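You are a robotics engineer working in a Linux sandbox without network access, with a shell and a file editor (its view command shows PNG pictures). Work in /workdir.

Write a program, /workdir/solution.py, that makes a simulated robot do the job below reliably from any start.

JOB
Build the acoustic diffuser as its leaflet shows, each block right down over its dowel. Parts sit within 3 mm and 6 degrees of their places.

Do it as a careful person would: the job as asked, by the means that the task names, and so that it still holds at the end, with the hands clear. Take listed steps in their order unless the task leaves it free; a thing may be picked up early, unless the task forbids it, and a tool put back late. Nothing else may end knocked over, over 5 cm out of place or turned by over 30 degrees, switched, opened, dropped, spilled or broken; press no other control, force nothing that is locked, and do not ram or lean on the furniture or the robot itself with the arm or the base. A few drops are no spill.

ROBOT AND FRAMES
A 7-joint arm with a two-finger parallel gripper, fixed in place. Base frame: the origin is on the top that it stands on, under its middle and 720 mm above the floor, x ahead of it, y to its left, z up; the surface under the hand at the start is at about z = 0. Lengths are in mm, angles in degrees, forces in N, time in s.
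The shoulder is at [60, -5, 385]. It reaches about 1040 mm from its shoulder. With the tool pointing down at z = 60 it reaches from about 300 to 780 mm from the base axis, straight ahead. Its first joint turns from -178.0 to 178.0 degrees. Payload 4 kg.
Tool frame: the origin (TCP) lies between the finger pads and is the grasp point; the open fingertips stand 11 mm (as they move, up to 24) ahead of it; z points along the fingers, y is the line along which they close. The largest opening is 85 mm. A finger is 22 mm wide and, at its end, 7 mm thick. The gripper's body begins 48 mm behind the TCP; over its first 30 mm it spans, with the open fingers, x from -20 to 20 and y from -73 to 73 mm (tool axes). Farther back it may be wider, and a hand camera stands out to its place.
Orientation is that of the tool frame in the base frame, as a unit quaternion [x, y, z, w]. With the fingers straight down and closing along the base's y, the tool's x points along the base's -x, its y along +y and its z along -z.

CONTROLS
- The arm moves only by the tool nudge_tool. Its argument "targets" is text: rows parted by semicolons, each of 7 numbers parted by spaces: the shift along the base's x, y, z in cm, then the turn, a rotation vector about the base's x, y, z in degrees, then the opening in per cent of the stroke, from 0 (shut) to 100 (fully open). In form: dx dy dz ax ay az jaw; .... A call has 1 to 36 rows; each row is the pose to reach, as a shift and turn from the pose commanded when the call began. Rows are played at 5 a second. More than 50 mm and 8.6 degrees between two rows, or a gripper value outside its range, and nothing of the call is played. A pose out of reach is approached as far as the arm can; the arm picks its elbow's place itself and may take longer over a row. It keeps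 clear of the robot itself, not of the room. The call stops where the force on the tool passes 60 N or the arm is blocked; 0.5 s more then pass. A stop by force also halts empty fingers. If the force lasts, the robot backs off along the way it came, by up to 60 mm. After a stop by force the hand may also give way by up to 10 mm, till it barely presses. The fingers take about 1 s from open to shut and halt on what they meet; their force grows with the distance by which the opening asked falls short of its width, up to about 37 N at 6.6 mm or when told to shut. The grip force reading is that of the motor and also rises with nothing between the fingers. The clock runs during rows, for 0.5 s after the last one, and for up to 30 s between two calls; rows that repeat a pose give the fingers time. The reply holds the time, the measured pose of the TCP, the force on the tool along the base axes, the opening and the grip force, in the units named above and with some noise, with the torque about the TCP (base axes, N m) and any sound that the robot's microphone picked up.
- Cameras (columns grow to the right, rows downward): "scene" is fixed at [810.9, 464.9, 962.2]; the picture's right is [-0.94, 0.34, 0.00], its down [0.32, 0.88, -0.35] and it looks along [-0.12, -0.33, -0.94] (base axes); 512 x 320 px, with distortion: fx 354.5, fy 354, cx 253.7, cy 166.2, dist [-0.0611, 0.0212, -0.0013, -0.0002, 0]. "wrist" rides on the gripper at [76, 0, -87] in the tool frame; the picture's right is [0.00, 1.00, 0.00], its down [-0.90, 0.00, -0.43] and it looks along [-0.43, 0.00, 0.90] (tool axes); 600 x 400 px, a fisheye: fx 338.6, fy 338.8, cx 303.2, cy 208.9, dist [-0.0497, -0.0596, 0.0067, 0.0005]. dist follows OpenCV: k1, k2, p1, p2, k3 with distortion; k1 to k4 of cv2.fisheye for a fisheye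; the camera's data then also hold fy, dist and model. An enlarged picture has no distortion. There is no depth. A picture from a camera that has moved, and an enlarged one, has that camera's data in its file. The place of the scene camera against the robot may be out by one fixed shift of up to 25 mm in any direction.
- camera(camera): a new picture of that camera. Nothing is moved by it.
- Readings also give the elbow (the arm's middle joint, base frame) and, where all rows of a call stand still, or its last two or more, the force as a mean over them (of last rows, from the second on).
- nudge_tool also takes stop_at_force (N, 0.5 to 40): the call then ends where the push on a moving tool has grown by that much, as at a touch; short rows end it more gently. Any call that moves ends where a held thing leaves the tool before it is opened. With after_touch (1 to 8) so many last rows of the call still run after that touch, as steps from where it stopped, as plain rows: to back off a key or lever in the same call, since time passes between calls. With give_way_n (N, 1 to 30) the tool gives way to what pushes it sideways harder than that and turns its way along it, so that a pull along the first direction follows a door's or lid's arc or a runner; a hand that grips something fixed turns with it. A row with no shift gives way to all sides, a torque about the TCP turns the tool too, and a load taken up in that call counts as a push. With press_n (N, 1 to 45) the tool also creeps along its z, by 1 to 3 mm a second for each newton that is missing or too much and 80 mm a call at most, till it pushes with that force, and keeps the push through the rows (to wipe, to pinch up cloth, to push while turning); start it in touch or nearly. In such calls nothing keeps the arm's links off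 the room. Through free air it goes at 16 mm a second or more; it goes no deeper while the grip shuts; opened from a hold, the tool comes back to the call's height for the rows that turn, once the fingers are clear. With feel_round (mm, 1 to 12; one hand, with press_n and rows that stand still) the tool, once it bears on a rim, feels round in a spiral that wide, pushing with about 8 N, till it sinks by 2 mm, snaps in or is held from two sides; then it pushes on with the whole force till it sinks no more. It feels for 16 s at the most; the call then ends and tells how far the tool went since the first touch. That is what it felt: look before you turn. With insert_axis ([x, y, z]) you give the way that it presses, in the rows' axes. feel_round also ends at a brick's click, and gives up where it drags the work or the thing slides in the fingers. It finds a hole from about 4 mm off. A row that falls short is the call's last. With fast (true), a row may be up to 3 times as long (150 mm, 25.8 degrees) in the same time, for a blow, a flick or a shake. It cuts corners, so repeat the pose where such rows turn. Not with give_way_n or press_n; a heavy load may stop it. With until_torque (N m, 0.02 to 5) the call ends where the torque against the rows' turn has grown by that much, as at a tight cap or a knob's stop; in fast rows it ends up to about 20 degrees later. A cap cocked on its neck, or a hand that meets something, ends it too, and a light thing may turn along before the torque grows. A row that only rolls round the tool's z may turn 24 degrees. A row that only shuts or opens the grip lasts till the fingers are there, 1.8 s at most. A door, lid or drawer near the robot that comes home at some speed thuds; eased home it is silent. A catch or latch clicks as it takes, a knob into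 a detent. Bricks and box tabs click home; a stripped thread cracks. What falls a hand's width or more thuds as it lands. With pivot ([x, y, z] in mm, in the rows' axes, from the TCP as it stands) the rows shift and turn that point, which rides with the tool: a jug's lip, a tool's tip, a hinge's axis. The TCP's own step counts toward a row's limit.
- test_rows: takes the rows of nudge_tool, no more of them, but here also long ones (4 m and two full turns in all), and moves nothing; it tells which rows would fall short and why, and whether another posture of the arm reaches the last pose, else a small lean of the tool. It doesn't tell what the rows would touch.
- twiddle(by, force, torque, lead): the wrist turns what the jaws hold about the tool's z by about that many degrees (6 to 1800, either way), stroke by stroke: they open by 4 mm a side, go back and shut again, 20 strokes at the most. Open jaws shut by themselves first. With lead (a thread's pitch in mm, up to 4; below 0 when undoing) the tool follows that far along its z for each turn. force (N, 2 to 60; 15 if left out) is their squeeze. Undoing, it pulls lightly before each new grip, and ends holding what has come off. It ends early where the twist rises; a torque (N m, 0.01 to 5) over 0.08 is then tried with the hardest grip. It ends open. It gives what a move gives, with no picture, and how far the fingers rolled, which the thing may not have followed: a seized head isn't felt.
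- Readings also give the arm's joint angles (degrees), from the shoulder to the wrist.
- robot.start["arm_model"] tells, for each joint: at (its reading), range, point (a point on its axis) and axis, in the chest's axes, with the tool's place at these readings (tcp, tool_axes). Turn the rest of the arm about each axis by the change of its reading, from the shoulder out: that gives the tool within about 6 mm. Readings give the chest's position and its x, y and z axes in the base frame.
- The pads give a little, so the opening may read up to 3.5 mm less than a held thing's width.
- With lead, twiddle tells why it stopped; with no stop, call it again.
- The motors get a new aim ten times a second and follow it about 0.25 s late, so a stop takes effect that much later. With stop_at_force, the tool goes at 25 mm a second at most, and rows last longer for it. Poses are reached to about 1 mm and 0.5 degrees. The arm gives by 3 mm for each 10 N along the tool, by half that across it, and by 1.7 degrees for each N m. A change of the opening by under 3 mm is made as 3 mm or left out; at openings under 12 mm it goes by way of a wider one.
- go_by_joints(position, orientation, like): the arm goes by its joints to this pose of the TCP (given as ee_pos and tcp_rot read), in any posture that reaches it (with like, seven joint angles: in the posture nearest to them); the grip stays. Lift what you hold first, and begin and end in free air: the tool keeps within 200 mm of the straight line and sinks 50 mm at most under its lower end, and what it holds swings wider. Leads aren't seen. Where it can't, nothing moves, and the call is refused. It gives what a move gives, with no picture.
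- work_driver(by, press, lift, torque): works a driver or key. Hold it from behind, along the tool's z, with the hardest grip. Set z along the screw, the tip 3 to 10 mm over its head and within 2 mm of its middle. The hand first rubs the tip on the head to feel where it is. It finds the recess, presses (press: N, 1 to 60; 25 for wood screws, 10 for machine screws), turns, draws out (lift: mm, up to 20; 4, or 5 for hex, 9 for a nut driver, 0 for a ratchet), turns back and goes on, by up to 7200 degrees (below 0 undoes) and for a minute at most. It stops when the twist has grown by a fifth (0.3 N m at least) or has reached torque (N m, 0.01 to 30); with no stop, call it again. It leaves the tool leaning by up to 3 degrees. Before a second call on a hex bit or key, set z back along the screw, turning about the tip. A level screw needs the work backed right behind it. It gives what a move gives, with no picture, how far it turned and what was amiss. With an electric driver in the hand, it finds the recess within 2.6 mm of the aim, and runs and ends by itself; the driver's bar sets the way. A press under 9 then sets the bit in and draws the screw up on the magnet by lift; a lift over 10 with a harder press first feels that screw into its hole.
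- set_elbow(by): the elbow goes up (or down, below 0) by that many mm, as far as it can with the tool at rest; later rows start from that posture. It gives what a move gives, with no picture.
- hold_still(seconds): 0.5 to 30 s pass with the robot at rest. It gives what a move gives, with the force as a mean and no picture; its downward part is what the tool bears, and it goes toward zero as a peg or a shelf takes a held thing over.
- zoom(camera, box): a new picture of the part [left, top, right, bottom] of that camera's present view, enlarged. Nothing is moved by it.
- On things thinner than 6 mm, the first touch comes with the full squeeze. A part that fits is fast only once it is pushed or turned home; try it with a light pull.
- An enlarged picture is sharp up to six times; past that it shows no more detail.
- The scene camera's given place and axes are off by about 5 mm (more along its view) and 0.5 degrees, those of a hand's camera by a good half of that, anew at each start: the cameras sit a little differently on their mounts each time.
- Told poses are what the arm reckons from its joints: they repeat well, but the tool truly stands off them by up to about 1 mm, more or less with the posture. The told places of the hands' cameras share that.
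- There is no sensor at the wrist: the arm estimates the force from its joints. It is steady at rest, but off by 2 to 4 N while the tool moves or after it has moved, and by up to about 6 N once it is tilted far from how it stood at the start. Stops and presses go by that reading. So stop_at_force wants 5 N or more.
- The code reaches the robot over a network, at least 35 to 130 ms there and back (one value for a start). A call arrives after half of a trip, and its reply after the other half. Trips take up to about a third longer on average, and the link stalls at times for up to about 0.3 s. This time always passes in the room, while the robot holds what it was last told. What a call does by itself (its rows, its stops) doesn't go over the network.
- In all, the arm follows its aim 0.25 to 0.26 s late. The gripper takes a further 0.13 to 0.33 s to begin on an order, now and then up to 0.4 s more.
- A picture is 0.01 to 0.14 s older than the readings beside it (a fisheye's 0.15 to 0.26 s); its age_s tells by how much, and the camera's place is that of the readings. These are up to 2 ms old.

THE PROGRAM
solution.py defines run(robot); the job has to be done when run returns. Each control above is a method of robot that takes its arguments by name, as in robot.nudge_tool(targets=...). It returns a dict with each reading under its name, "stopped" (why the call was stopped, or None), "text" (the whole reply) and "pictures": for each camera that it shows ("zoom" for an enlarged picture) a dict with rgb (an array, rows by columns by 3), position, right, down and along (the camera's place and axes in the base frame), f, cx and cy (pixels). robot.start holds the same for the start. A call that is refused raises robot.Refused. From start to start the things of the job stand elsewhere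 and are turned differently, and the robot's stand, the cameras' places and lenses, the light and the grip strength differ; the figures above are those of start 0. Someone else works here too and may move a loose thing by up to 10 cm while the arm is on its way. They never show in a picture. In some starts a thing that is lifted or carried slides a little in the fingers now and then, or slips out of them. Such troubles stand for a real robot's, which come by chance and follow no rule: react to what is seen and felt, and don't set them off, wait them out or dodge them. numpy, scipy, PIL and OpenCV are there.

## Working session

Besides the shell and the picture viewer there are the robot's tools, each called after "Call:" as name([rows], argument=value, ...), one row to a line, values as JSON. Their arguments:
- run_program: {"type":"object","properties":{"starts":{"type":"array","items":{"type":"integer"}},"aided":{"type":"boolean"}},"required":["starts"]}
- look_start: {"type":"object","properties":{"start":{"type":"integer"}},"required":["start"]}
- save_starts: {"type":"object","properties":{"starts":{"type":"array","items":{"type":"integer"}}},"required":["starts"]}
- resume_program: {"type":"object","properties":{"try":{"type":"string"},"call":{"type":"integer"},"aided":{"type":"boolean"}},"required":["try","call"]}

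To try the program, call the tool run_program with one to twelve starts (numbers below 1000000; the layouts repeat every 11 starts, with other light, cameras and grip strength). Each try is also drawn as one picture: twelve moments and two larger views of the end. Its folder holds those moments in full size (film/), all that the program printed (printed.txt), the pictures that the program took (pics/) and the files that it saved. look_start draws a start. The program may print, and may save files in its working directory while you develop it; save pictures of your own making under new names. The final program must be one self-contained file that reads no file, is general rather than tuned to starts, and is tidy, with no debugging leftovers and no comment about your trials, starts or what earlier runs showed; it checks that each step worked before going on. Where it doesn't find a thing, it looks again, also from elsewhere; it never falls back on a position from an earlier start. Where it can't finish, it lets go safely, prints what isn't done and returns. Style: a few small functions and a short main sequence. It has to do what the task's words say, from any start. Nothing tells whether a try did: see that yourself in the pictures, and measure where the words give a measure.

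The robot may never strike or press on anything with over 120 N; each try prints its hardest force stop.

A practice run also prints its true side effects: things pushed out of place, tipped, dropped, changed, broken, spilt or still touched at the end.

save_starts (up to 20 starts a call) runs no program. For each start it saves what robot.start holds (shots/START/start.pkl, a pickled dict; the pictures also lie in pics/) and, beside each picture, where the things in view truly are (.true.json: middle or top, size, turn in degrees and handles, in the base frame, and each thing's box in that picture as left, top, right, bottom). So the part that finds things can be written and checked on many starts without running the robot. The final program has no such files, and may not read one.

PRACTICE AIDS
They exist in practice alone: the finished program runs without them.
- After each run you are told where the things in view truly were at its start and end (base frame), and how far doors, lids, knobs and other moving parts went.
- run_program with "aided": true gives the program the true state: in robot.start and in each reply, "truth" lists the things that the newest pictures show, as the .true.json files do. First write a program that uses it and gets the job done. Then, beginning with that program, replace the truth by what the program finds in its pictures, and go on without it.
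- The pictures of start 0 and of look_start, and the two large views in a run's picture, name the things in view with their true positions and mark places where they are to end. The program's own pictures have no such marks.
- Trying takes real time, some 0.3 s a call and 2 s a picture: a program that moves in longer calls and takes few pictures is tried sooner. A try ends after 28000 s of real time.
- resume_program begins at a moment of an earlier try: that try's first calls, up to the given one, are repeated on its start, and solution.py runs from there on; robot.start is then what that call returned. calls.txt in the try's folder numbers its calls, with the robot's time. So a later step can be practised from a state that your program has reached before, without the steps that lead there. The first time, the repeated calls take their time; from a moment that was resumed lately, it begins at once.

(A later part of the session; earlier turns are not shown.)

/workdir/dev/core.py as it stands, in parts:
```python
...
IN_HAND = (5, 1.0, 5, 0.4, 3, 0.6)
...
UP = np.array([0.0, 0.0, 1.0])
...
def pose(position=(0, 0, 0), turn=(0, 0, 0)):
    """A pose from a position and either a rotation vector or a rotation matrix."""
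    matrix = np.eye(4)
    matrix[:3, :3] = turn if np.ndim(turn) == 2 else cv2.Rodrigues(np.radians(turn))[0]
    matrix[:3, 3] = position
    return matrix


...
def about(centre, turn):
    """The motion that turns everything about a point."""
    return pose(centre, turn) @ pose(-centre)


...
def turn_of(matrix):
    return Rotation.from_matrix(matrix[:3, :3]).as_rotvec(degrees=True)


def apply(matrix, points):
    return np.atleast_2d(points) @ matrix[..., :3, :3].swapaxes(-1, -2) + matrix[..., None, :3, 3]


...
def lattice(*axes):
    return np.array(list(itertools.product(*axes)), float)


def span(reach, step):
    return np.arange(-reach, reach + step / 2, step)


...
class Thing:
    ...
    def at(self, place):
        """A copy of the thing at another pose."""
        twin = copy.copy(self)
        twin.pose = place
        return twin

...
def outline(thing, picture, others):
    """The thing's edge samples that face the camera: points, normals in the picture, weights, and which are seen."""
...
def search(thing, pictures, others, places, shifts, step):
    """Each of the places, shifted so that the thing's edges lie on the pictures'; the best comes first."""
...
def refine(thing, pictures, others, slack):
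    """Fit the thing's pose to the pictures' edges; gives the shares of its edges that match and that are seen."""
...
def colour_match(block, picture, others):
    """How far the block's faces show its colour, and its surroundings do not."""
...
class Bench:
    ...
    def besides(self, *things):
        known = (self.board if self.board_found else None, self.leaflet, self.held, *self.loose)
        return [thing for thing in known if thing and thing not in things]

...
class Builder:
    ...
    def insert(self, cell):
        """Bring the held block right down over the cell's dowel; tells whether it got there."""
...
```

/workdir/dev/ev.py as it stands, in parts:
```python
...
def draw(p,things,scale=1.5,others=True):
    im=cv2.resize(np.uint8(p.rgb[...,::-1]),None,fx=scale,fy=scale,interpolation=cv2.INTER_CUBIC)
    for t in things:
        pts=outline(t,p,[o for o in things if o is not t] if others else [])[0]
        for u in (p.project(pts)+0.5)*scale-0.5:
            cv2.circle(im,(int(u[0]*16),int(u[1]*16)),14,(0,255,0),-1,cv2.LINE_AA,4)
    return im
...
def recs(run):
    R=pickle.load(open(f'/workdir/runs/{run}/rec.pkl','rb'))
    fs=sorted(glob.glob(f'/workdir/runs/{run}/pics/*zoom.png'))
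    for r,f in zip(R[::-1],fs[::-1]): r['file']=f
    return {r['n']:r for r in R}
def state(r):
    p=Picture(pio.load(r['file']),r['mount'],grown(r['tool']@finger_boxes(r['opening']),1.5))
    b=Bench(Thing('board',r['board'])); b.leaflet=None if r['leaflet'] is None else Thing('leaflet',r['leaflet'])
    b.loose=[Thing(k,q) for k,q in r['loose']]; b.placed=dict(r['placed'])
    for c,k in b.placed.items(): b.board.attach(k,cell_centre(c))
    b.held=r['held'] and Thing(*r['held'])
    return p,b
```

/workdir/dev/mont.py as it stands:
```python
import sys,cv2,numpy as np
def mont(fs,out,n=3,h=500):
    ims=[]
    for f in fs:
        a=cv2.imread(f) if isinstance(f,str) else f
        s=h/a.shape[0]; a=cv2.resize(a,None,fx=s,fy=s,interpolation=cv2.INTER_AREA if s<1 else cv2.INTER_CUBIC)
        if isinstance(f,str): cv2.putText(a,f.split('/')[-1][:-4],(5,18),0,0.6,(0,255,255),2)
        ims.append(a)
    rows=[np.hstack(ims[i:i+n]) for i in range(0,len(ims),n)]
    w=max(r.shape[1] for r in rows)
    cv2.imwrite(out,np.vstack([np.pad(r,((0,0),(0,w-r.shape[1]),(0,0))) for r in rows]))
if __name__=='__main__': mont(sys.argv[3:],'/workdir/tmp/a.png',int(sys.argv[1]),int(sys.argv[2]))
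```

```bash
cd /workdir && cat src/e_plan.py
```

```text
# ---------------------------------------------------------------- planning

def pinch(place, lean, width=SIDE, short_by=0.0):
    """The tool's pose that closes along a place's y, with the fingertips just past its origin."""
    deeper = max(0, 7.5 - 11 * abs(np.sin(np.radians(lean)))) - short_by
    return place @ tool_pose((0, 0, 0), 0, lean) @ pose((0, 0, deeper - fingertip(width)))


def grasp(kind, lean, inset=12.0, short_by=0.0):
    """A grasp across a block, near the end that it comes from, as the tool's pose in the block's frame."""
    return pinch(pose((HEIGHTS[kind] - inset if abs(lean) <= 90 else inset) * UP), lean, SIDE, short_by)


def fitting_grasps(kind):
    """Grasps by the head, with which a block can be set between its neighbours; each comes after its worth."""
    return [(0, grasp(kind, lean)) for lean in LEANS]


def rough_grasps(kind):
    """Grasps from all sides, deep or shallow, across the block or from end to end; each comes after its worth."""
    height, grasps = HEIGHTS[kind], []
    for lean, short_by in itertools.product(range(-180, 180, 15), (0, 10)):
        grasps.append((-0.7 * short_by, grasp(kind, lean, 12, short_by)))
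        if 45 <= abs(lean) <= 135 and height > SIDE:
            grasps.append((2 - 0.7 * short_by, grasp(kind, lean, height / 2, short_by)))
        if 0 <= lean < 90 and height < WIDE_OPEN:
            grasps += [(-height / 5 - 0.7 * short_by, pinch(pose(height / 2 * UP, (turn, 0, 0)), lean, height, short_by))
                       for turn in (-90, 90)]
    return grasps


def width_of(block, grip):
    return HEIGHTS[block.kind] if abs(grip[2, 1]) > 0.7 else SIDE


def opening_for(block, grip):
    return min(width_of(block, grip) + 10, WIDE_OPEN)


def wrist_allows(tool):
    lean = stance(tool)[1]
    return -50 < lean < 65 and abs(tool[2, 1]) < 0.75 and abs(roll(tool)) + 0.6 * max(lean - 15, 0) < 150


def comfort(bench, block, place, grip):
    """How well the arm can come down to the block at this place; minus infinity if not, or through unknown space."""
    tool = place @ grip
    if not wrist_allows(tool):
        return -np.inf
    column, slant = [backed(tool, by) for by in (0, 20, 45, 80, 130)], np.degrees(np.arccos(-tool[2, 2].clip(-1, 1)))
    astray = np.linalg.norm((wrist_and_elbow(tool)[0] - [bench.board.middle, *bench.homes])[:, :2], axis=1).min()
    if (slant > 37 and astray > 170) or min(reach_margin(column[0]), reach_margin(column[-1])) < 0:
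        return -np.inf
    hand = np.concatenate([finger_boxes(opening_for(block, grip)), WRIST_BOXES])
    room = gap(np.concatenate([*(stage @ hand for stage in column), forearm_box(tool)]), bench.obstacles(block))
    failures = sum(apart(tool, bad) < 20 and np.abs(tool - bad)[:3, :3].max() < 0.3 for bad in bench.shunned)
    return -np.inf if room < 1.5 else -40 / room - 0.1 * slant - 0.01 * abs(roll(tool)) - 20 * failures


def best_turn(bench, block, place, grip):
    """Of a block's four like poses at a place, the one that is easiest on the arm, after that ease."""
    turned = [place @ spin(angle) for angle in range(0, 360, 90)]
    return max(((comfort(bench, block, twin, grip), twin) for twin in turned), key=lambda entry: entry[0])


def best_goal(bench, block, goals, grip):
    """Of goals that come after their worth, the best one for this grasp: its merit, index and pose."""
    best = (-np.inf, None, None)
    for index, (worth, goal) in sorted(enumerate(goals), key=lambda entry: -entry[1][0]):
        if worth > best[0]:
            ease, place = best_turn(bench, block, goal, grip)
            best = max(best, (worth + ease, index, place), key=lambda entry: entry[0])
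    return best


def best_move(bench, blocks, grasps, goals):
    """The block, turned to suit, the grasp and the goal's index that make the best move, or None."""
    moves = []
    for block, (worth, grip) in itertools.product(blocks, grasps):
        ease, place = best_turn(bench, block, block.pose, grip)
        if np.isfinite(ease):
            merit, index, _ = best_goal(bench, block, goals, grip)
            moves.append((worth + ease + merit, block, place, grip, index))
    merit, block, place, grip, index = max(moves, key=lambda entry: entry[0], default=(-np.inf, *[None] * 4))
    if not np.isfinite(merit):
        return None
    block.pose = place
    return block, grip, index


def resting_poses(block, spots, tilt):
    """The block's poses on the table, at each spot and turned every way, with its axis so far from upright."""
    for spot, turn in itertools.product(spots, range(0, 360 if tilt % 180 else 90, 30)):
        place = pose(spot, (0, 0, azimuth(spot) + turn)) @ pose(turn=(0, tilt, 0)) @ pose(-block.solids[0, :3, 3])
        yield raised(place, -corners(place @ block.solids)[:, 2].min())


def rests(bench, block, shy_of):
    """Poses to leave the block in, each after its worth: the fewer and easier the moves on to upright, the better.

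    A squat block may be left leaning on an edge, from which it settles upright.
    """
    spots, others, found = bench.free_spots(block, shy_of), boxes_of(bench.besides(block)), []
    for tilt in (0, 30, 90, 180) if HEIGHTS[block.kind] < SIDE else (0, 90, 180):
        grips = [grasp(block.kind, lean) for lean in (range(-165, 180, 15) if tilt > 45 else (0, 15))]
        exits = [(best_goal(bench, block, found, grip)[0] - 40 if tilt > 45 else -tilt / 2, grip) for grip in grips]
        for place in resting_poses(block, spots, tilt):
            if gap(place @ block.solids, others) > 12:
                onward = [merit + best_turn(bench, block, settled(place), grip)[0] for merit, grip in exits if merit > -np.inf]
                found.append((max([*onward, -60 - tilt]), place))
    return found


def vantages(centre, last_joint):
    """Poses that look down on a place with the hand turned three ways, then from all round it."""
    side = 1 if last_joint > 0 else -1
    spots = [(centre, turn * side) for turn in (100, 0, -100)]
    spots += [(centre + reach * towards(azimuth(centre) + side * around), side * turn)
              for reach, shift in ((170, 0), (300, 45))
              for around, turn in ((-90 + shift, -45), (180 + shift, 0), (90 + shift, 45), (shift, 0))]
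    return [within_reach(tool_pose(spot * (1, 1, 0) + LOOKOUT * UP, azimuth(spot) + turn, 28)) for spot, turn in spots]


def close_vantages(target, camera, obstacles):
    """Three poses, as far apart as may be, from which the hand camera has a free, slanting view of the target."""
    views = []
    for turn, slant in itertools.product(range(-120, 121, 30), (30, 15, -15, -30)):
        heading = azimuth(target) + turn
        eye = target * (1, 1, 0) + 420 * UP - 390 * np.tan(np.radians(slant)) * towards(heading)
        tool = tool_pose(eye, heading, slant + 18) @ pose(-camera[:3, 3])
        if wrist_allows(tool) and reach_margin(tool) > 10 and gap(arm_boxes(tool, WIDE_OPEN), obstacles) > 20:
            views.append((eye, tool, 1 - 0.8 * hidden(target, eye, obstacles)[0]))

    def spread(three):
        eyes, _, clear = zip(*three)
        return np.linalg.norm(np.cross(eyes[1] - eyes[0], eyes[2] - eyes[0])) * np.prod(clear)

    return [tool for _, tool, _ in max(itertools.combinations(views, 3), key=spread, default=views)]


def route(arm, goal, load, obstacles):
    """Up, round the base and down to the goal, at the lowest height that clears everything."""
    def solids(tool):
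        return np.concatenate([arm_boxes(tool, arm.opening), tool @ load])

    for height in range(int(CARRY), 400, 40):
        start, end = (within_reach(raised(tool, max(0, height - corners(solids(tool))[:, 2].min())))
                      for tool in (arm.aim, goal))
        arc = swing(start, end, arm.last_joint)
        if all(gap(solids(tool), obstacles) > 15 for tool in arc):
            return [start, *arc, goal]
    raise Trouble("no free way for the arm")
```

```bash
cd /workdir && cat src/f_skills.py src/g_main.py; cat dev/log1.py
```

```text
# ---------------------------------------------------------------- working

def sight_board(arm, centre):
    """Look down on a place from three sides; gives the wide pictures and the close sightings of the board."""
    pictures, sightings, board, last_joint = [], [], Thing("board", pose()), arm.last_joint
    for index in range(3):
        arm.glide(*swing(arm.aim, vantages(centre, last_joint)[index], arm.last_joint))
        pictures.append(arm.look())
        place = find_board(board, pictures[-1], [], centre)
        if place is not None:
            board, centre = board.at(place), place[:3, 3]
            picture = arm.look(corners(grown(board.boxes, 15)))
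            if min(refine(board, [picture], [], FREE)[0] for _ in range(2)) > 0.7:
                sightings.append((picture, board))
    return pictures, sightings


def first_look(robot, arm):
    """Find the board, true up the hand camera on it, and note what else those pictures show."""
    scene = Picture(robot.zoom(camera="scene", box=[0, 0, *robot.start["pictures"]["scene"]["rgb"].shape[1::-1]])
                    ["pictures"]["zoom"])
    centres = [guess_board(scene, (500, 0), 650)[1][:3, 3]] + [600 * towards(angle) for angle in (0, 35, -35, 70, -70)]
    arm.grip(WIDE_OPEN)
    arm.glide(raised(arm.aim, max(0, LOOKOUT - arm.aim[2, 3])))
    for _ in range(8):
        pictures, sightings = sight_board(arm, centres[0])
        if len(sightings) == 3:
            mount, misfit = fit_mount(sightings)
            if misfit < 3:
                break
        centres = [sightings[-1][1].middle, *centres[1:]] if sightings else centres[1:] + centres[:1]
    else:
        raise Trouble("the board was not found")
    arm.mount, board = mount, sightings[-1][1]
    bench = Bench(board.at(settled(board.pose)))
    for picture in pictures:
        picture.pose = picture.told @ mount
        bench.track_leaflet(picture)
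    for picture in pictures:
        bench.observe(picture)
    return bench


class Builder:
    """The arm's skills, each of which checks its own outcome."""

    def __init__(self, arm, bench):
        self.arm, self.bench, self.grip = arm, bench, None

    def carried(self):
        """The held block, at the pose where the hand now has it."""
        self.bench.held.pose = self.arm.pose @ np.linalg.inv(self.grip)
        return self.bench.held

    def move(self, *targets, **options):
        """Glide through the targets; tells whether that ended without a stop. Notes a block that slips out."""
        arrived = self.arm.glide(*targets, **options)
        if self.bench.held and self.arm.opening < width_of(self.bench.held, self.grip) - 6:
            self.bench.lose(self.release())
            raise Trouble("the block slipped out of the fingers")
        return arrived

    def feel(self, target):
        """Go slowly, and only as far as a touch; tells whether the way was free."""
        return self.move(target, step=2.0, stop_at_force=9)

    def approach(self, goal):
        """Go over everything else to the goal; tells whether the arm got there."""
        load = np.linalg.inv(self.grip) @ self.bench.held.solids if self.bench.held else np.empty((0, 4, 4))
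        return self.move(*route(self.arm, goal, load, self.bench.obstacles()))

    def travel(self, goal):
        if not self.approach(goal):
            self.bench.shunned.append(goal)
            raise Trouble("the arm was stopped on its way")

    def look(self, points=None):
        if self.bench.held:
            self.carried()
        return self.arm.look(points)

    def view(self, vantage, points=None):
        """A picture from the vantage, or from as near it as the arm gets."""
        if not self.bench.held and self.arm.jaw < WIDE_OPEN:
            self.move(within_reach(raised(self.arm.aim, max(0, 200 - self.arm.aim[2, 3]))))
            self.arm.jaw = WIDE_OPEN
        self.approach(vantage)
        return self.look(points)

    def seek(self, kind, pictures, centre, visited):
        """Take a close look at whatever in the pictures might be a fallen block of this kind."""
        for face in self.bench.suspects(pictures, kind, centre, 400)[:3]:
            if self.bench.lacks(kind) and all(np.linalg.norm((face - other)[:2]) > 25 for other in visited):
                visited.append(face)
                around = corners(pose(face) @ box((-85, -85, -50), (85, 85, 20)))
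                close = [self.view(vantage, around)
                         for vantage in close_vantages(face, self.arm.camera, self.bench.obstacles())]
                if len(close) > 1:
                    self.bench.find_fallen(close, kind, face)

    def survey(self):
        """Look from one place after another until everything is accounted for."""
        bench, pictures, visited = self.bench, [], {kind: [] for kind in HEIGHTS}
        centre = bench.board.middle if bench.mishap is None else bench.mishap
        for vantage in vantages(centre, self.arm.last_joint):
            if bench.complete():
                bench.mishap = None
                return
            pictures.append(self.view(vantage))
            bench.observe(pictures[-1])
            if len(pictures) % 4 == 3 and (len(pictures) > 3 or bench.mishap is not None):
                for kind in filter(bench.lacks, HEIGHTS):
                    self.seek(kind, pictures, centre, visited[kind])
        if not (bench.board_found and bench.leaflet and bench.plan()):
            bench.mishap = None
            raise Trouble("the board or the leaflet's plan was not found")

    def close_in(self, block, grip):
        """Bring the open fingers round a block, checking from close by that all still stands as planned."""
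        bench, known, planned = self.bench, len(self.bench.besides()), block.pose
        self.travel(backed(planned @ grip, 110))
        self.arm.jaw = opening_for(block, grip)
        for height in (45, 28):
            doubted = bench.observe(self.look(block.middle + lattice((-110, 110), (-110, 110), [0])))
            if (len(bench.besides()) < known or block not in bench.loose or np.abs(block.pose - planned).max() > 12
                    or comfort(bench, block, block.pose, grip) == -np.inf):
                raise Trouble("things no longer stand as planned")
            self.move(backed(block.pose @ grip, height))
        return block not in doubted and self.feel(block.pose @ grip)

    def pick(self, block, grip):
        """Take a block and measure how it sits in the fingers."""
        arm, bench = self.arm, self.bench
        if self.close_in(block, grip):
            arm.grip(0)
            bench.loose.remove(block)
            bench.held, self.grip = block, grip
            if abs(arm.opening - width_of(block, grip)) < 3.5 and self.measure_hold():
                return
            self.release()
        bench.shunned.append(arm.aim)
        bench.lose(block)
        self.move(backed(arm.aim, 60))
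        raise Trouble("the grasp missed")

    def measure_hold(self, picture=None):
        """Find how the block sits in the fingers, also after it has slid; tells whether that is clear."""
        block = self.carried()
        picture = picture or self.look(corners(grown(block.boxes, 20)))
        clear = fit_held(block, self.arm.pose, picture, self.bench.besides(block)) > 0.6
        if clear:
            self.grip = np.linalg.inv(block.pose) @ self.arm.pose
        return clear

    def release(self):
        """Open the fingers and draw them clear; gives the block that they held."""
        block, self.bench.held = self.carried(), None
        self.arm.grip(min(max(opening_for(block, self.grip), self.arm.opening + 8), WIDE_OPEN))
        self.move(backed(self.arm.aim, 45))
        return block

    def align(self, place):
        """Bring the held block to a pose, making up for the arm's coarse steps."""
        self.move(place @ self.grip)
        for _ in range(3):
            error = (place - self.carried().pose)[:3, 3] * (1, 1, 0)
            if np.abs(error).max() < 0.5:
                break
            self.move(pose(error) @ self.arm.aim)

    def sight(self, local):
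        """Measure the held block and the board in one picture; tells whether the board is about where it was."""
        board, height = self.bench.board, HEIGHTS[self.bench.held.kind]
        picture, expected = self.look(corners(grown(board.boxes, 5))), board.pose @ local
        if not self.measure_hold(picture) or apply(self.grip, fingertip(SIDE) * UP)[0, 2] > height - 5:
            raise Trouble("the block has slid too far in the fingers")
        return self.bench.track_board(picture) and np.abs(board.pose @ local - expected).max() < 12

    def hover(self, cell):
        """Carry the held block over its cell, wherever the board is now; gives its goal in the board's frame."""
        bench = self.bench
        for _ in range(4):
            ease, goal = best_turn(bench, bench.held, bench.seat(cell), self.grip)
            if ease == -np.inf:
                raise Trouble("the cell cannot be reached with this grasp")
            local = np.linalg.inv(bench.board.pose) @ goal
            self.travel(raised(goal, HEIGHTS[bench.held.kind] + 25) @ self.grip)
            if self.sight(local):
                return local
            self.survey()
        raise Trouble("the board cannot be measured")

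    def insert(self, cell):
        """Bring the held block right down over the cell's dowel; tells whether it got there."""
        bench, local = self.bench, self.hover(cell)
        over_dowel = DOWEL_TOP - FLOOR + 5
        height = max([over_dowel] + [HEIGHTS[kind] + 5 for near, kind in bench.placed.items()
                                     if np.abs(np.subtract(near, cell)).max() == 1])
        self.move(bench.board.pose @ raised(local, height) @ self.grip)
        misses = 0
        while height > 2.5 and misses < 8 and self.sight(local):
            dither = 0.7 * np.sqrt(max(misses - 1, 0)) * towards(137 * misses)
            self.align(bench.board.pose @ local @ pose(dither + height * UP))
            free = self.feel(raised(self.arm.aim, (over_dowel if height > over_dowel + 5 else -4) - height))
            height = self.carried().pose[2, 3] - bench.seat(cell)[2, 3]
            if height > 2.5 and not free:
                misses, height = misses + 1, height + 4
                self.move(raised(self.arm.pose, 4))
        return height <= 2.5

    def fit(self, cell):
        """Set the held block in its cell, let go of it, and see that it sits there."""
        bench = self.bench
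        if not self.insert(cell):
            raise Trouble("the block does not go over its dowel")
        block = self.release()
        bench.loose.append(block)
        if block in bench.observe(self.look(corners(grown(bench.board.boxes, 5)))) or not bench.admit(block):
            bench.lose(block)
            raise Trouble("the block does not sit in its cell")

    def set_down(self, shy_of=()):
        """Leave the held block on a free spot of the table, as near upright as the grasp allows."""
        bench, block = self.bench, self.bench.held
        goal = best_goal(bench, block, rests(bench, block, shy_of), self.grip)[2]
        if goal is None:
            raise Trouble("there is no free spot for the block")
        self.travel(raised(goal, 110) @ self.grip)
        clear = self.measure_hold()
        bench.observe(self.look())
        if comfort(bench, block, goal, self.grip) == -np.inf or gap(goal @ block.solids, boxes_of(bench.besides(block))) < 6:
            raise Trouble("the spot is no longer free")
        self.move(raised(goal, 20) @ self.grip)
        self.feel(raised(self.arm.aim, -30))
        self.release()
        block.pose = settled(goal)
        bench.loose.append(block)
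        if not clear:
            bench.lose(block)

    def make_way(self, blocks, wanted):
        """Bring one of the blocks into a handier pose or, if none can be grasped, clear the wanted things' surroundings."""
        bench = self.bench
        distances = {block: gap(block.boxes, boxes_of(wanted), 90) for block in bench.loose if block not in blocks}
        for block in blocks + sorted((block for block in distances if distances[block] < 90), key=distances.get):
            shy_of = [] if block in blocks else wanted
            move = best_move(bench, [block], rough_grasps(block.kind), rests(bench, block, shy_of))
            if move:
                self.pick(*move[:2])
                return self.set_down(shy_of)
        raise Trouble("no block can be grasped")

    def advance(self, kind):
        """Take the next step towards setting one more block of this kind."""
        bench = self.bench
        self.survey()
        if bench.held:
            return self.set_down()
        blocks = bench.on_board() or [block for block in bench.loose if block.kind == kind]
        if not blocks:
            raise Trouble(f"no {kind} block is to be seen")
        cells, grasps = bench.free_cells(kind), fitting_grasps(kind)
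        seats = [(0, bench.seat(cell)) for cell in cells]
        move = best_move(bench, [block for block in blocks if block.kind == kind], grasps, seats)
        if move:
            self.pick(*move[:2])
            self.fit(cells[move[2]])
        elif bench.on_board() or any(best_goal(bench, blocks[0], seats, grip)[0] > -np.inf for _, grip in grasps):
            self.make_way(blocks, blocks)
        else:
            self.make_way([], [bench.board])

    def withdraw(self):
        """Leave nothing in the hand and take it well clear of the work."""
        for _ in range(3):
            with contextlib.suppress(Trouble):
                if self.bench.held:
                    self.set_down()
        with contextlib.suppress(Trouble):
            if self.bench.held:
                self.feel(raised(self.arm.aim, -corners(self.carried().boxes)[:, 2].min() - 10))
                self.release()
        return self.view(vantages(self.bench.board.middle, 1)[1])


# ---------------------------------------------------------------- the job

def build_step(builder, kind):
    """Set the three blocks of one of the leaflet's steps, going on after troubles unless one keeps coming back."""
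    outcomes = []
    while builder.bench.free_cells(kind):
        try:
            outcomes.append(builder.advance(kind))
        except Trouble as trouble:
            outcomes.append(str(trouble))
            if outcomes[-5:].count(str(trouble)) == 5:
                raise
        if len(outcomes) > 45:
            raise Trouble("too many attempts came to nothing")


def run(robot):
    arm = Arm(robot)
    try:
        builder = Builder(arm, first_look(robot, arm))
    except Trouble as trouble:
        return print(f"Not done, no block is set: {trouble}.")
    try:
        builder.survey()
        for kind in HEIGHTS:
            build_step(builder, kind)
    except Trouble as trouble:
        print(f"Not done, {len(CELLS) - len(builder.bench.placed)} blocks are not set: {trouble}.")
    if not builder.bench.track_board(builder.withdraw()):
        print("The last look does not show the diffuser as it was built.")

# ======== development logging ========
import sys, pickle, time, traceback
np.set_printoptions(precision=2,suppress=True,linewidth=200)
_run=run; STATE={}; REC=[]
def P6(m): return np.r_[m[:3,3],turn_of(m)]
def PT(t): return f"{t.kind}({t.pose[0,3]:.1f},{t.pose[1,3]:.1f},{t.pose[2,3]:.1f}/{bearing(t.pose[:,0]):.1f})"
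class Spy:
    def __init__(s,r): s.r=r; s.start=r.start; s.Refused=r.Refused; s.n=0; s.t=0; s.truth=None
    def __getattr__(s,k):
        def f(**kw):
            rep=getattr(s.r,k)(**kw); s.n+=1; s.t=rep.get('time',s.t); s.truth=rep.get('truth',s.truth)
            if rep.get('stopped') and 'as much as was asked' not in rep['stopped']: print(f"    [{s.n} {s.t:.0f}s] STOP {rep['stopped'][:60]} pos {rep['ee_pos']} F {rep['force']} open {rep['opening']}")
            for line in rep['text'].split('\n'):
                if 'sound' in line.lower() or 'heard' in line.lower(): print(f"    [{s.n}]",line)
            return rep
        return f
def wrapm(cls,name,before=None,after=None):
    f=getattr(cls,name)
    def g(self,*a,**k):
        c=before(self,*a,**k) if before else None
        try: r=f(self,*a,**k)
        except Trouble as e:
            if not getattr(e,'said',0): print(f"[{STATE['spy'].n}] TROUBLE in {name}: {e}"); e.said=1
            raise
        if after: after(self,c,r,*a,**k)
        return r
    setattr(cls,name,g)
N=lambda: f"[{STATE['spy'].n} {STATE['spy'].t:.0f}s]"
SAID=set()
def _look(self,c,r,*a,**k):
    b=self.bench
    for t in STATE['spy'].truth or []:
        if 'block' in t['name'] and t.get('tilt',0)>3 and not b.held:
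            key=str((t['name'],t['centre'],t['yaw'],t['tilt']))
            if key not in SAID: SAID.add(key); print('    TRUE tilted',t)
    REC.append(dict(n=STATE['spy'].n,tool=self.arm.pose.copy(),opening=self.arm.opening,mount=self.arm.mount,grip=self.grip,held=b.held and (b.held.kind,b.held.pose),
        board=b.board.pose,placed=dict(b.placed),loose=[(t.kind,t.pose) for t in b.loose],leaflet=b.leaflet and b.leaflet.pose,truth=STATE['spy'].truth))
wrapm(Builder,'look',after=_look)
wrapm(Builder,'pick',before=lambda s,b,g:print(N(),'PICK',PT(b),'lean %.0f roll %.0f'%(stance(b.pose@g)[1],roll(b.pose@g))))
wrapm(Builder,'insert',before=lambda s,c:print(N(),'INSERT',c),after=lambda s,c,r,cell:print(N(),'PLACED',cell))
wrapm(Builder,'set_down',before=lambda s:print(N(),'SET_DOWN'))
wrapm(Builder,'advance'); wrapm(Builder,'travel'); wrapm(Builder,'hover')
wrapm(Builder,'survey',before=lambda s:None if s.bench.complete() else print(N(),'SURVEY',s.bench.board_found,bool(s.bench.leaflet),bool(s.bench.plan()),[k for k in HEIGHTS if s.bench.lacks(k)]))
wrapm(Builder,'measure_hold',before=lambda s,p:s.grip,after=lambda s,c,r,p:print('   ',N(),'hold change',P6(c@np.linalg.inv(s.grip)),'m',STATE['last']))
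wrapm(Builder,'align',after=lambda s,c,r,pl:print('   ',N(),'align err',P6(np.linalg.inv(pl)@s.carried().pose)))
wrapm(Builder,'lower',after=lambda s,c,r,by:print('   ',N(),'lower %.1f'%by,r,'z %.1f'%(s.carried().pose[2,3] if s.bench.held else s.arm.pose[2,3]),'F',s.arm.force))
wrapm(Bench,'track_board',before=lambda s,p:s.board.pose,after=lambda s,c,r,p:(s.held or not s.board_found or apart(c,s.board.pose)>3) and print('   ',N(),'board',r,P6(np.linalg.inv(c)@s.board.pose),'m',STATE['last']))
def _obs(s,c,r,p):
    gone=[PT(t.at(q)) for t,q in c if t not in s.loose]; new=[PT(t) for t in s.loose if t not in [x for x,_ in c]]
    mv=[PT(t)+' by %.0f'%apart(q,t.pose) for t,q in c if t in s.loose and apart(q,t.pose)>5]
    if gone or new or mv: print('   ',N(),'gone',gone,'new',new,'moved',mv)
wrapm(Bench,'observe',before=lambda s,p:[(t,t.pose) for t in s.loose],after=_obs)
_refine=refine
def refine(*a):
    r=_refine(*a); STATE['last']=np.array(r); return r
def run(robot):
    out=sys.stdout; sys.stdout=open('log.txt','w'); STATE['spy']=Spy(robot); t0=time.process_time()
    try: _run(STATE['spy'])
    except Exception: traceback.print_exc(file=sys.stdout)
    print('END cpu %.0f'%(time.process_time()-t0)); sys.stdout.flush(); pickle.dump(REC,open('rec.pkl','wb')); sys.stdout=out
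```

```bash
cd /workdir && sed -n 95,135p src/b_vision.py; cat tmp/t10.py; cat dev/ev.py; cat dev/show.py; ls runs | tail -30; cat tmp/t11.py
```

```text
def nearest_edges(picture, pixels, normals, reach):
    """How far along its normal each pixel lies from a colour edge, and whether there is one."""
    steps = span(reach + 1, 0.5)
    lines = pixels[:, None] + steps[:, None] * normals[:, None]
    beside = normals[:, None, ::-1] * (1, -1)
    profile = sum(cv2.remap(picture.smooth, np.float32(lines + shift * beside), None, cv2.INTER_CUBIC,
                            borderMode=cv2.BORDER_REPLICATE) for shift in (-2, -1, 0, 1, 2)) / 5
    slope = np.linalg.norm(profile[:, 2:] - profile[:, :-2], axis=2)
    before, here, after = slope[:, :-2], slope[:, 1:-1], slope[:, 2:]
    merit = np.where((here > before) & (here >= after), here * np.exp(-(steps[2:-2] / reach) ** 2), 0)
    best = np.arange(len(pixels)), merit.argmax(1)
    fraction = 0.25 * (before[best] - after[best]) / (before[best] - 2 * here[best] + after[best] - 1e-9)
    return steps[2:-2][best[1]] + fraction.clip(-0.5, 0.5), merit[best] > 3


def search(thing, pictures, others, places, shifts, step):
    """Each of the places, shifted so that the thing's edges lie on the pictures'; the best comes first."""
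    layers = [cv2.GaussianBlur(picture.slopes, (0, 0), max(0.5, 0.4 * step * picture.scale(thing.middle)))
              for picture in pictures]
    found = []
    for place in places:
        merits, count = np.zeros(len(shifts)), 10
        for picture, slopes in zip(pictures, layers):
            points, normals, _, _ = outline(thing.at(place), picture, others)
            if len(points):
                nx, ny = normals.T
                across = np.column_stack([nx * nx - 0.3 * ny * ny, 2.6 * nx * ny, ny * ny - 0.3 * nx * nx])
                merits += picture.read(slopes, points + shifts[:, None]).reshape(len(shifts), -1) @ across.ravel()
                count += len(points)
        found.append((merits.max() / np.sqrt(count), pose(shifts[merits.argmax()]) @ place))
    return [place for _, place in sorted(found, key=lambda entry: -entry[0])]


def edge_errors(thing, picture, others, reach):
    """For each edge sample: how it moves with the thing's pose, its offset, a pixel's size there, and its weight."""
    points, normals, weights, seen = outline(thing, picture, others)
    if len(points) < 12:
        return np.empty((0, 9)), 0.0
    pixels = picture.project(points)
    offsets, found = nearest_edges(picture, pixels, normals, reach)
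    size = (points - picture.eye) @ picture.pose[:3, 2] / picture.focus
import sys; sys.path.insert(0,'dev')
from ev import *
import collections
rows=[]
for run in sys.argv[1:]:
    R=recs(run); last=None
    for n,r in R.items():
        if not r['held']: last=None; continue
        k=r['held'][0]
        T=[t for t in r['truth'] if t['name'].startswith(k+' diff')]
        if not T: continue
        t=min(T,key=lambda t:np.linalg.norm(t['centre']-r['tool'][:3,3]))
        if last is None: last=r['grip']; L=round(stance(last)[1]); cnt=0
        cnt+=1
        if cnt>5 or t['tilt']>20: continue
        p,b=state(r)
        h=b.held.at(r['tool']@np.linalg.inv(last))
        m=fit_held(h,r["tool"],p,b.besides(b.held))
        new=np.linalg.inv(h.pose)@r['tool']; d=last@np.linalg.inv(new); last=new
        tilt=np.degrees(np.arccos(h.pose[2,2]))
        e=h.pose[:3,:3].T@(h.middle-t['centre'])
        rows.append((run,n,k,L,m,tilt,t['tilt'],e,np.r_[d[:3,3],turn_of(d)],cnt))
G=collections.defaultdict(list)
for r in rows: G[(r[2]=='short',r[3])].append(r)
for k in sorted(G):
    g=G[k]; ch=np.array([r[8] for r in g if r[9]>1] or [np.zeros(6)])
    print(k,len(g),'match p10 %.2f'%np.percentile([r[4] for r in g],10),'tilt err p50/p90/max',np.percentile([abs(r[5]-r[6]) for r in g],[50,90,100]),'z',np.percentile([r[7][2] for r in g],[5,50,95]),'chg p80',np.percentile(abs(ch),80,axis=0))
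for r in rows:
    if abs(r[5]-r[6])>1.3 or abs(r[7]).max()>2.6 or r[4]<0.7 or abs(r[8][4])>2: print(r[0][4:],r[1],r[2],r[3],'m %.2f tilt %.1f/%d'%r[4:7],r[7],r[8])
import sys; sys.path.insert(0,'/workdir/dev')
from core import *
import core, pio, pickle, glob, time
np.set_printoptions(precision=2,suppress=True,linewidth=170)
def survey_pics(run,mount=np.eye(4)):
    fs=sorted(glob.glob(f'/workdir/runs/{run}/pics/*zoom.png'))
    rec=pickle.load(open(f'/workdir/runs/{run}/rec.pkl','rb'))
    scene=Picture(pio.load(fs[0]))
    out=[]
    for f,r in zip(fs[1:],rec):
        p=Picture(pio.load(f),mount,grown(r['tool']@finger_boxes(r['opening']),1.5)); p.name=r['name']; p.file=f; p.tool=r['tool']
        out.append(p)
    return scene,out
KIND={30:'short',55:'low',80:'medium',105:'tall'}
def true_things(s):
    out=[]
    for t in pio.truth(s):
        k='board' if 'board' in t['name'] else 'leaflet' if 'leaflet' in t['name'] else KIND[t['size'][2]] if 'block' in t['name'] else None
        if k is None: continue
        th=Thing(k,pose((*t['centre'][:2],0),(0,0,t['yaw'])))
        if not any(o.kind==k and apart(o.pose,th.pose)<4 for o in out): out.append(th)
    if s%11==10: out.append(Thing('leaflet',pose((808,34,0),(0,0,-135))))
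    return out
def draw(p,things,scale=1.5,others=True):
    im=cv2.resize(np.uint8(p.rgb[...,::-1]),None,fx=scale,fy=scale,interpolation=cv2.INTER_CUBIC)
    for t in things:
        pts=outline(t,p,[o for o in things if o is not t] if others else [])[0]
        for u in (p.project(pts)+0.5)*scale-0.5:
            cv2.circle(im,(int(u[0]*16),int(u[1]*16)),14,(0,255,0),-1,cv2.LINE_AA,4)
    return im
def calibrated(s,run='010'):
    scene,P=survey_pics(f'{run}_start{s}')
    tb=[t for t in true_things(s) if t.kind=='board'][0]
    sight=[]
    for p in P:
        if p.name=='wide': continue
        b=Thing('board',tb.pose.copy()); settle(b,p,[],10,3,2.0); refine(b,[p],[],FREE); refine(b,[p],[],FREE); sight.append((p,b))
    M,res=fit_mount(sight)
    for p,b in sight: b.pose=p.told@M@np.linalg.inv(p.pose)@b.pose
    for p in P: p.pose=p.told@M
    return scene,P,sight
def recs(run):
    R=pickle.load(open(f'/workdir/runs/{run}/rec.pkl','rb'))
    fs=sorted(glob.glob(f'/workdir/runs/{run}/pics/*zoom.png'))
    for r,f in zip(R[::-1],fs[::-1]): r['file']=f
    return {r['n']:r for r in R}
def state(r):
    p=Picture(pio.load(r['file']),r['mount'],grown(r['tool']@finger_boxes(r['opening']),1.5))
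    b=Bench(Thing('board',r['board'])); b.leaflet=None if r['leaflet'] is None else Thing('leaflet',r['leaflet'])
    b.loose=[Thing(k,q) for k,q in r['loose']]; b.placed=dict(r['placed'])
    for c,k in b.placed.items(): b.board.attach(k,cell_centre(c))
    b.held=r['held'] and Thing(*r['held'])
    return p,b
import sys; sys.path.insert(0,'/workdir/dev')
from ev import *
from mont import mont
run=sys.argv[1]; R=recs(run); ims=[]
raw='raw' in sys.argv
for n in [int(a) for a in sys.argv[2:] if a.isdigit()]:
    p,b=state(R[n]); im=draw(p,[] if raw else b.besides(),1.0); cv2.putText(im,str(n),(5,22),0,0.8,(0,255,255),2); ims.append(im)
mont(ims,'/workdir/tmp/a.png',3 if len(ims)!=4 else 2,600 if len(ims)<=3 else 500)
003_start2
003_start7
004_start7
005_start7
006_start7
007_start1
009_start7
010_start0
010_start1
010_start10
010_start2
010_start3
010_start4
010_start5
010_start6
010_start7
010_start8
010_start9
011_start7
012_start7
013_start11
013_start12
013_start13
013_start14
013_start15
013_start16
013_start17
013_start19
013_start20
013_start21
import sys; sys.path.insert(0,'dev')
from ev import *
from mont import mont
ims=[]
for run,kind,c,sets in (('013_start14','medium',(564,283,19),[(167,169,171),(171,175),(175,177,179)]),('013_start17','medium',(660,395,19),[(176,178,180),(182,184,186)]),('013_start21','short',(393,221,15),[(57,)]),('013_start15','short',(599,64,41),[(110,112,114),(114,118,120),(110,112)]),('013_start19','short',(714,140,45),[(41,43,45),(45,47,49),(41,43),(49,51,53)])):
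    R=recs(run)
    for ns in sets:
        P=[state(R[n])[0] for n in ns]; b=state(R[ns[-1]])[1]
        t0=time.time(); G=guess_fallen(P,kind,boxes_of([t for t in b.besides()+[Thing(k,b.seat(q)) for q,k in b.placed.items()] if t.kind in (kind,"leaflet")]),b.board.middle); t1=time.time()
        d=np.linalg.norm(G-(np.array(c)+19*UP),axis=1); print(run,ns,len(G),'rank',d.argmin(),G[d.argmin()]-c,'%.1fs'%(t1-t0))
        for i,g in enumerate(G[:3]):
            t1=time.time(); m,t=fit_fallen(kind,g,P,b.besides())
            print('    ',i,g,'m %.2f'%m,'err',t.middle-c,'tilt %.1f'%np.degrees(np.arccos(t.pose[2,2])),'col',np.round([colour_match(t,p,b.besides()) for p in P],2),'%.1fs'%(time.time()-t1))
```

```bash
cd /workdir && cat src/[a-z]_*.py > dev/core.py && cat > tmp/t14.py <<'EOF'
import sys; sys.path.insert(0,'dev')
from ev import *
from mont import mont
run,n=sys.argv[1],int(sys.argv[2])
R=recs(run); r=R[n]; p,b=state(r)
block=b.held.at(r['tool']@np.linalg.inv(r['grip'])); tool=r['tool']; others=b.besides(b.held)
pads, fits = apply(tool, 15 * UP)[0], []
ims=[draw(p,[],1.5)]
for angles, reach, step, bonus in (([0], 2.5, 0.5, 1.08), (span(14, 2), 16, 1.0, 1.0)):
    places = [about(pads, angle * tool[:3, 1]) @ block.pose for angle in angles]
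    shifts = lattice(span(reach, step), span(2, step), span(reach, step)) @ block.pose[:3, :3].T
    for place in search(block, [p], others, places, shifts, step)[:4]:
        trial = block.at(place)
        match = refine(trial, [p], others, IN_HAND)[0]
        d=np.linalg.inv(block.pose)@trial.pose
        print(reach,'%.2f'%match,len(outline(trial,p,others)[0]),d[:3,3],turn_of(d),'col %.2f'%colour_match(trial,p,others))
        ims.append(draw(p,[trial],1.5))
mont(ims,'/workdir/tmp/a.png',3,600)
EOF
python3 tmp/t14.py 013_start12 32
```

```text
2.5 0.89 83 [-0.18 -0.11 -0.32] [ 0.04 -0.11 -0.05] col 0.50
16 0.89 83 [-0.16 -0.11 -0.31] [ 0.04 -0.11 -0.05] col 0.50
16 0.82 96 [ 7.78 -1.92  6.75] [-0.01 -5.36 -0.09] col 0.57
16 0.80 100 [7.73 1.44 6.71] [-0.06 -5.29 -0.05] col 0.39
16 0.90 83 [-0.06 -0.12 -0.23] [ 0.05 -0.22 -0.05] col 0.50
```

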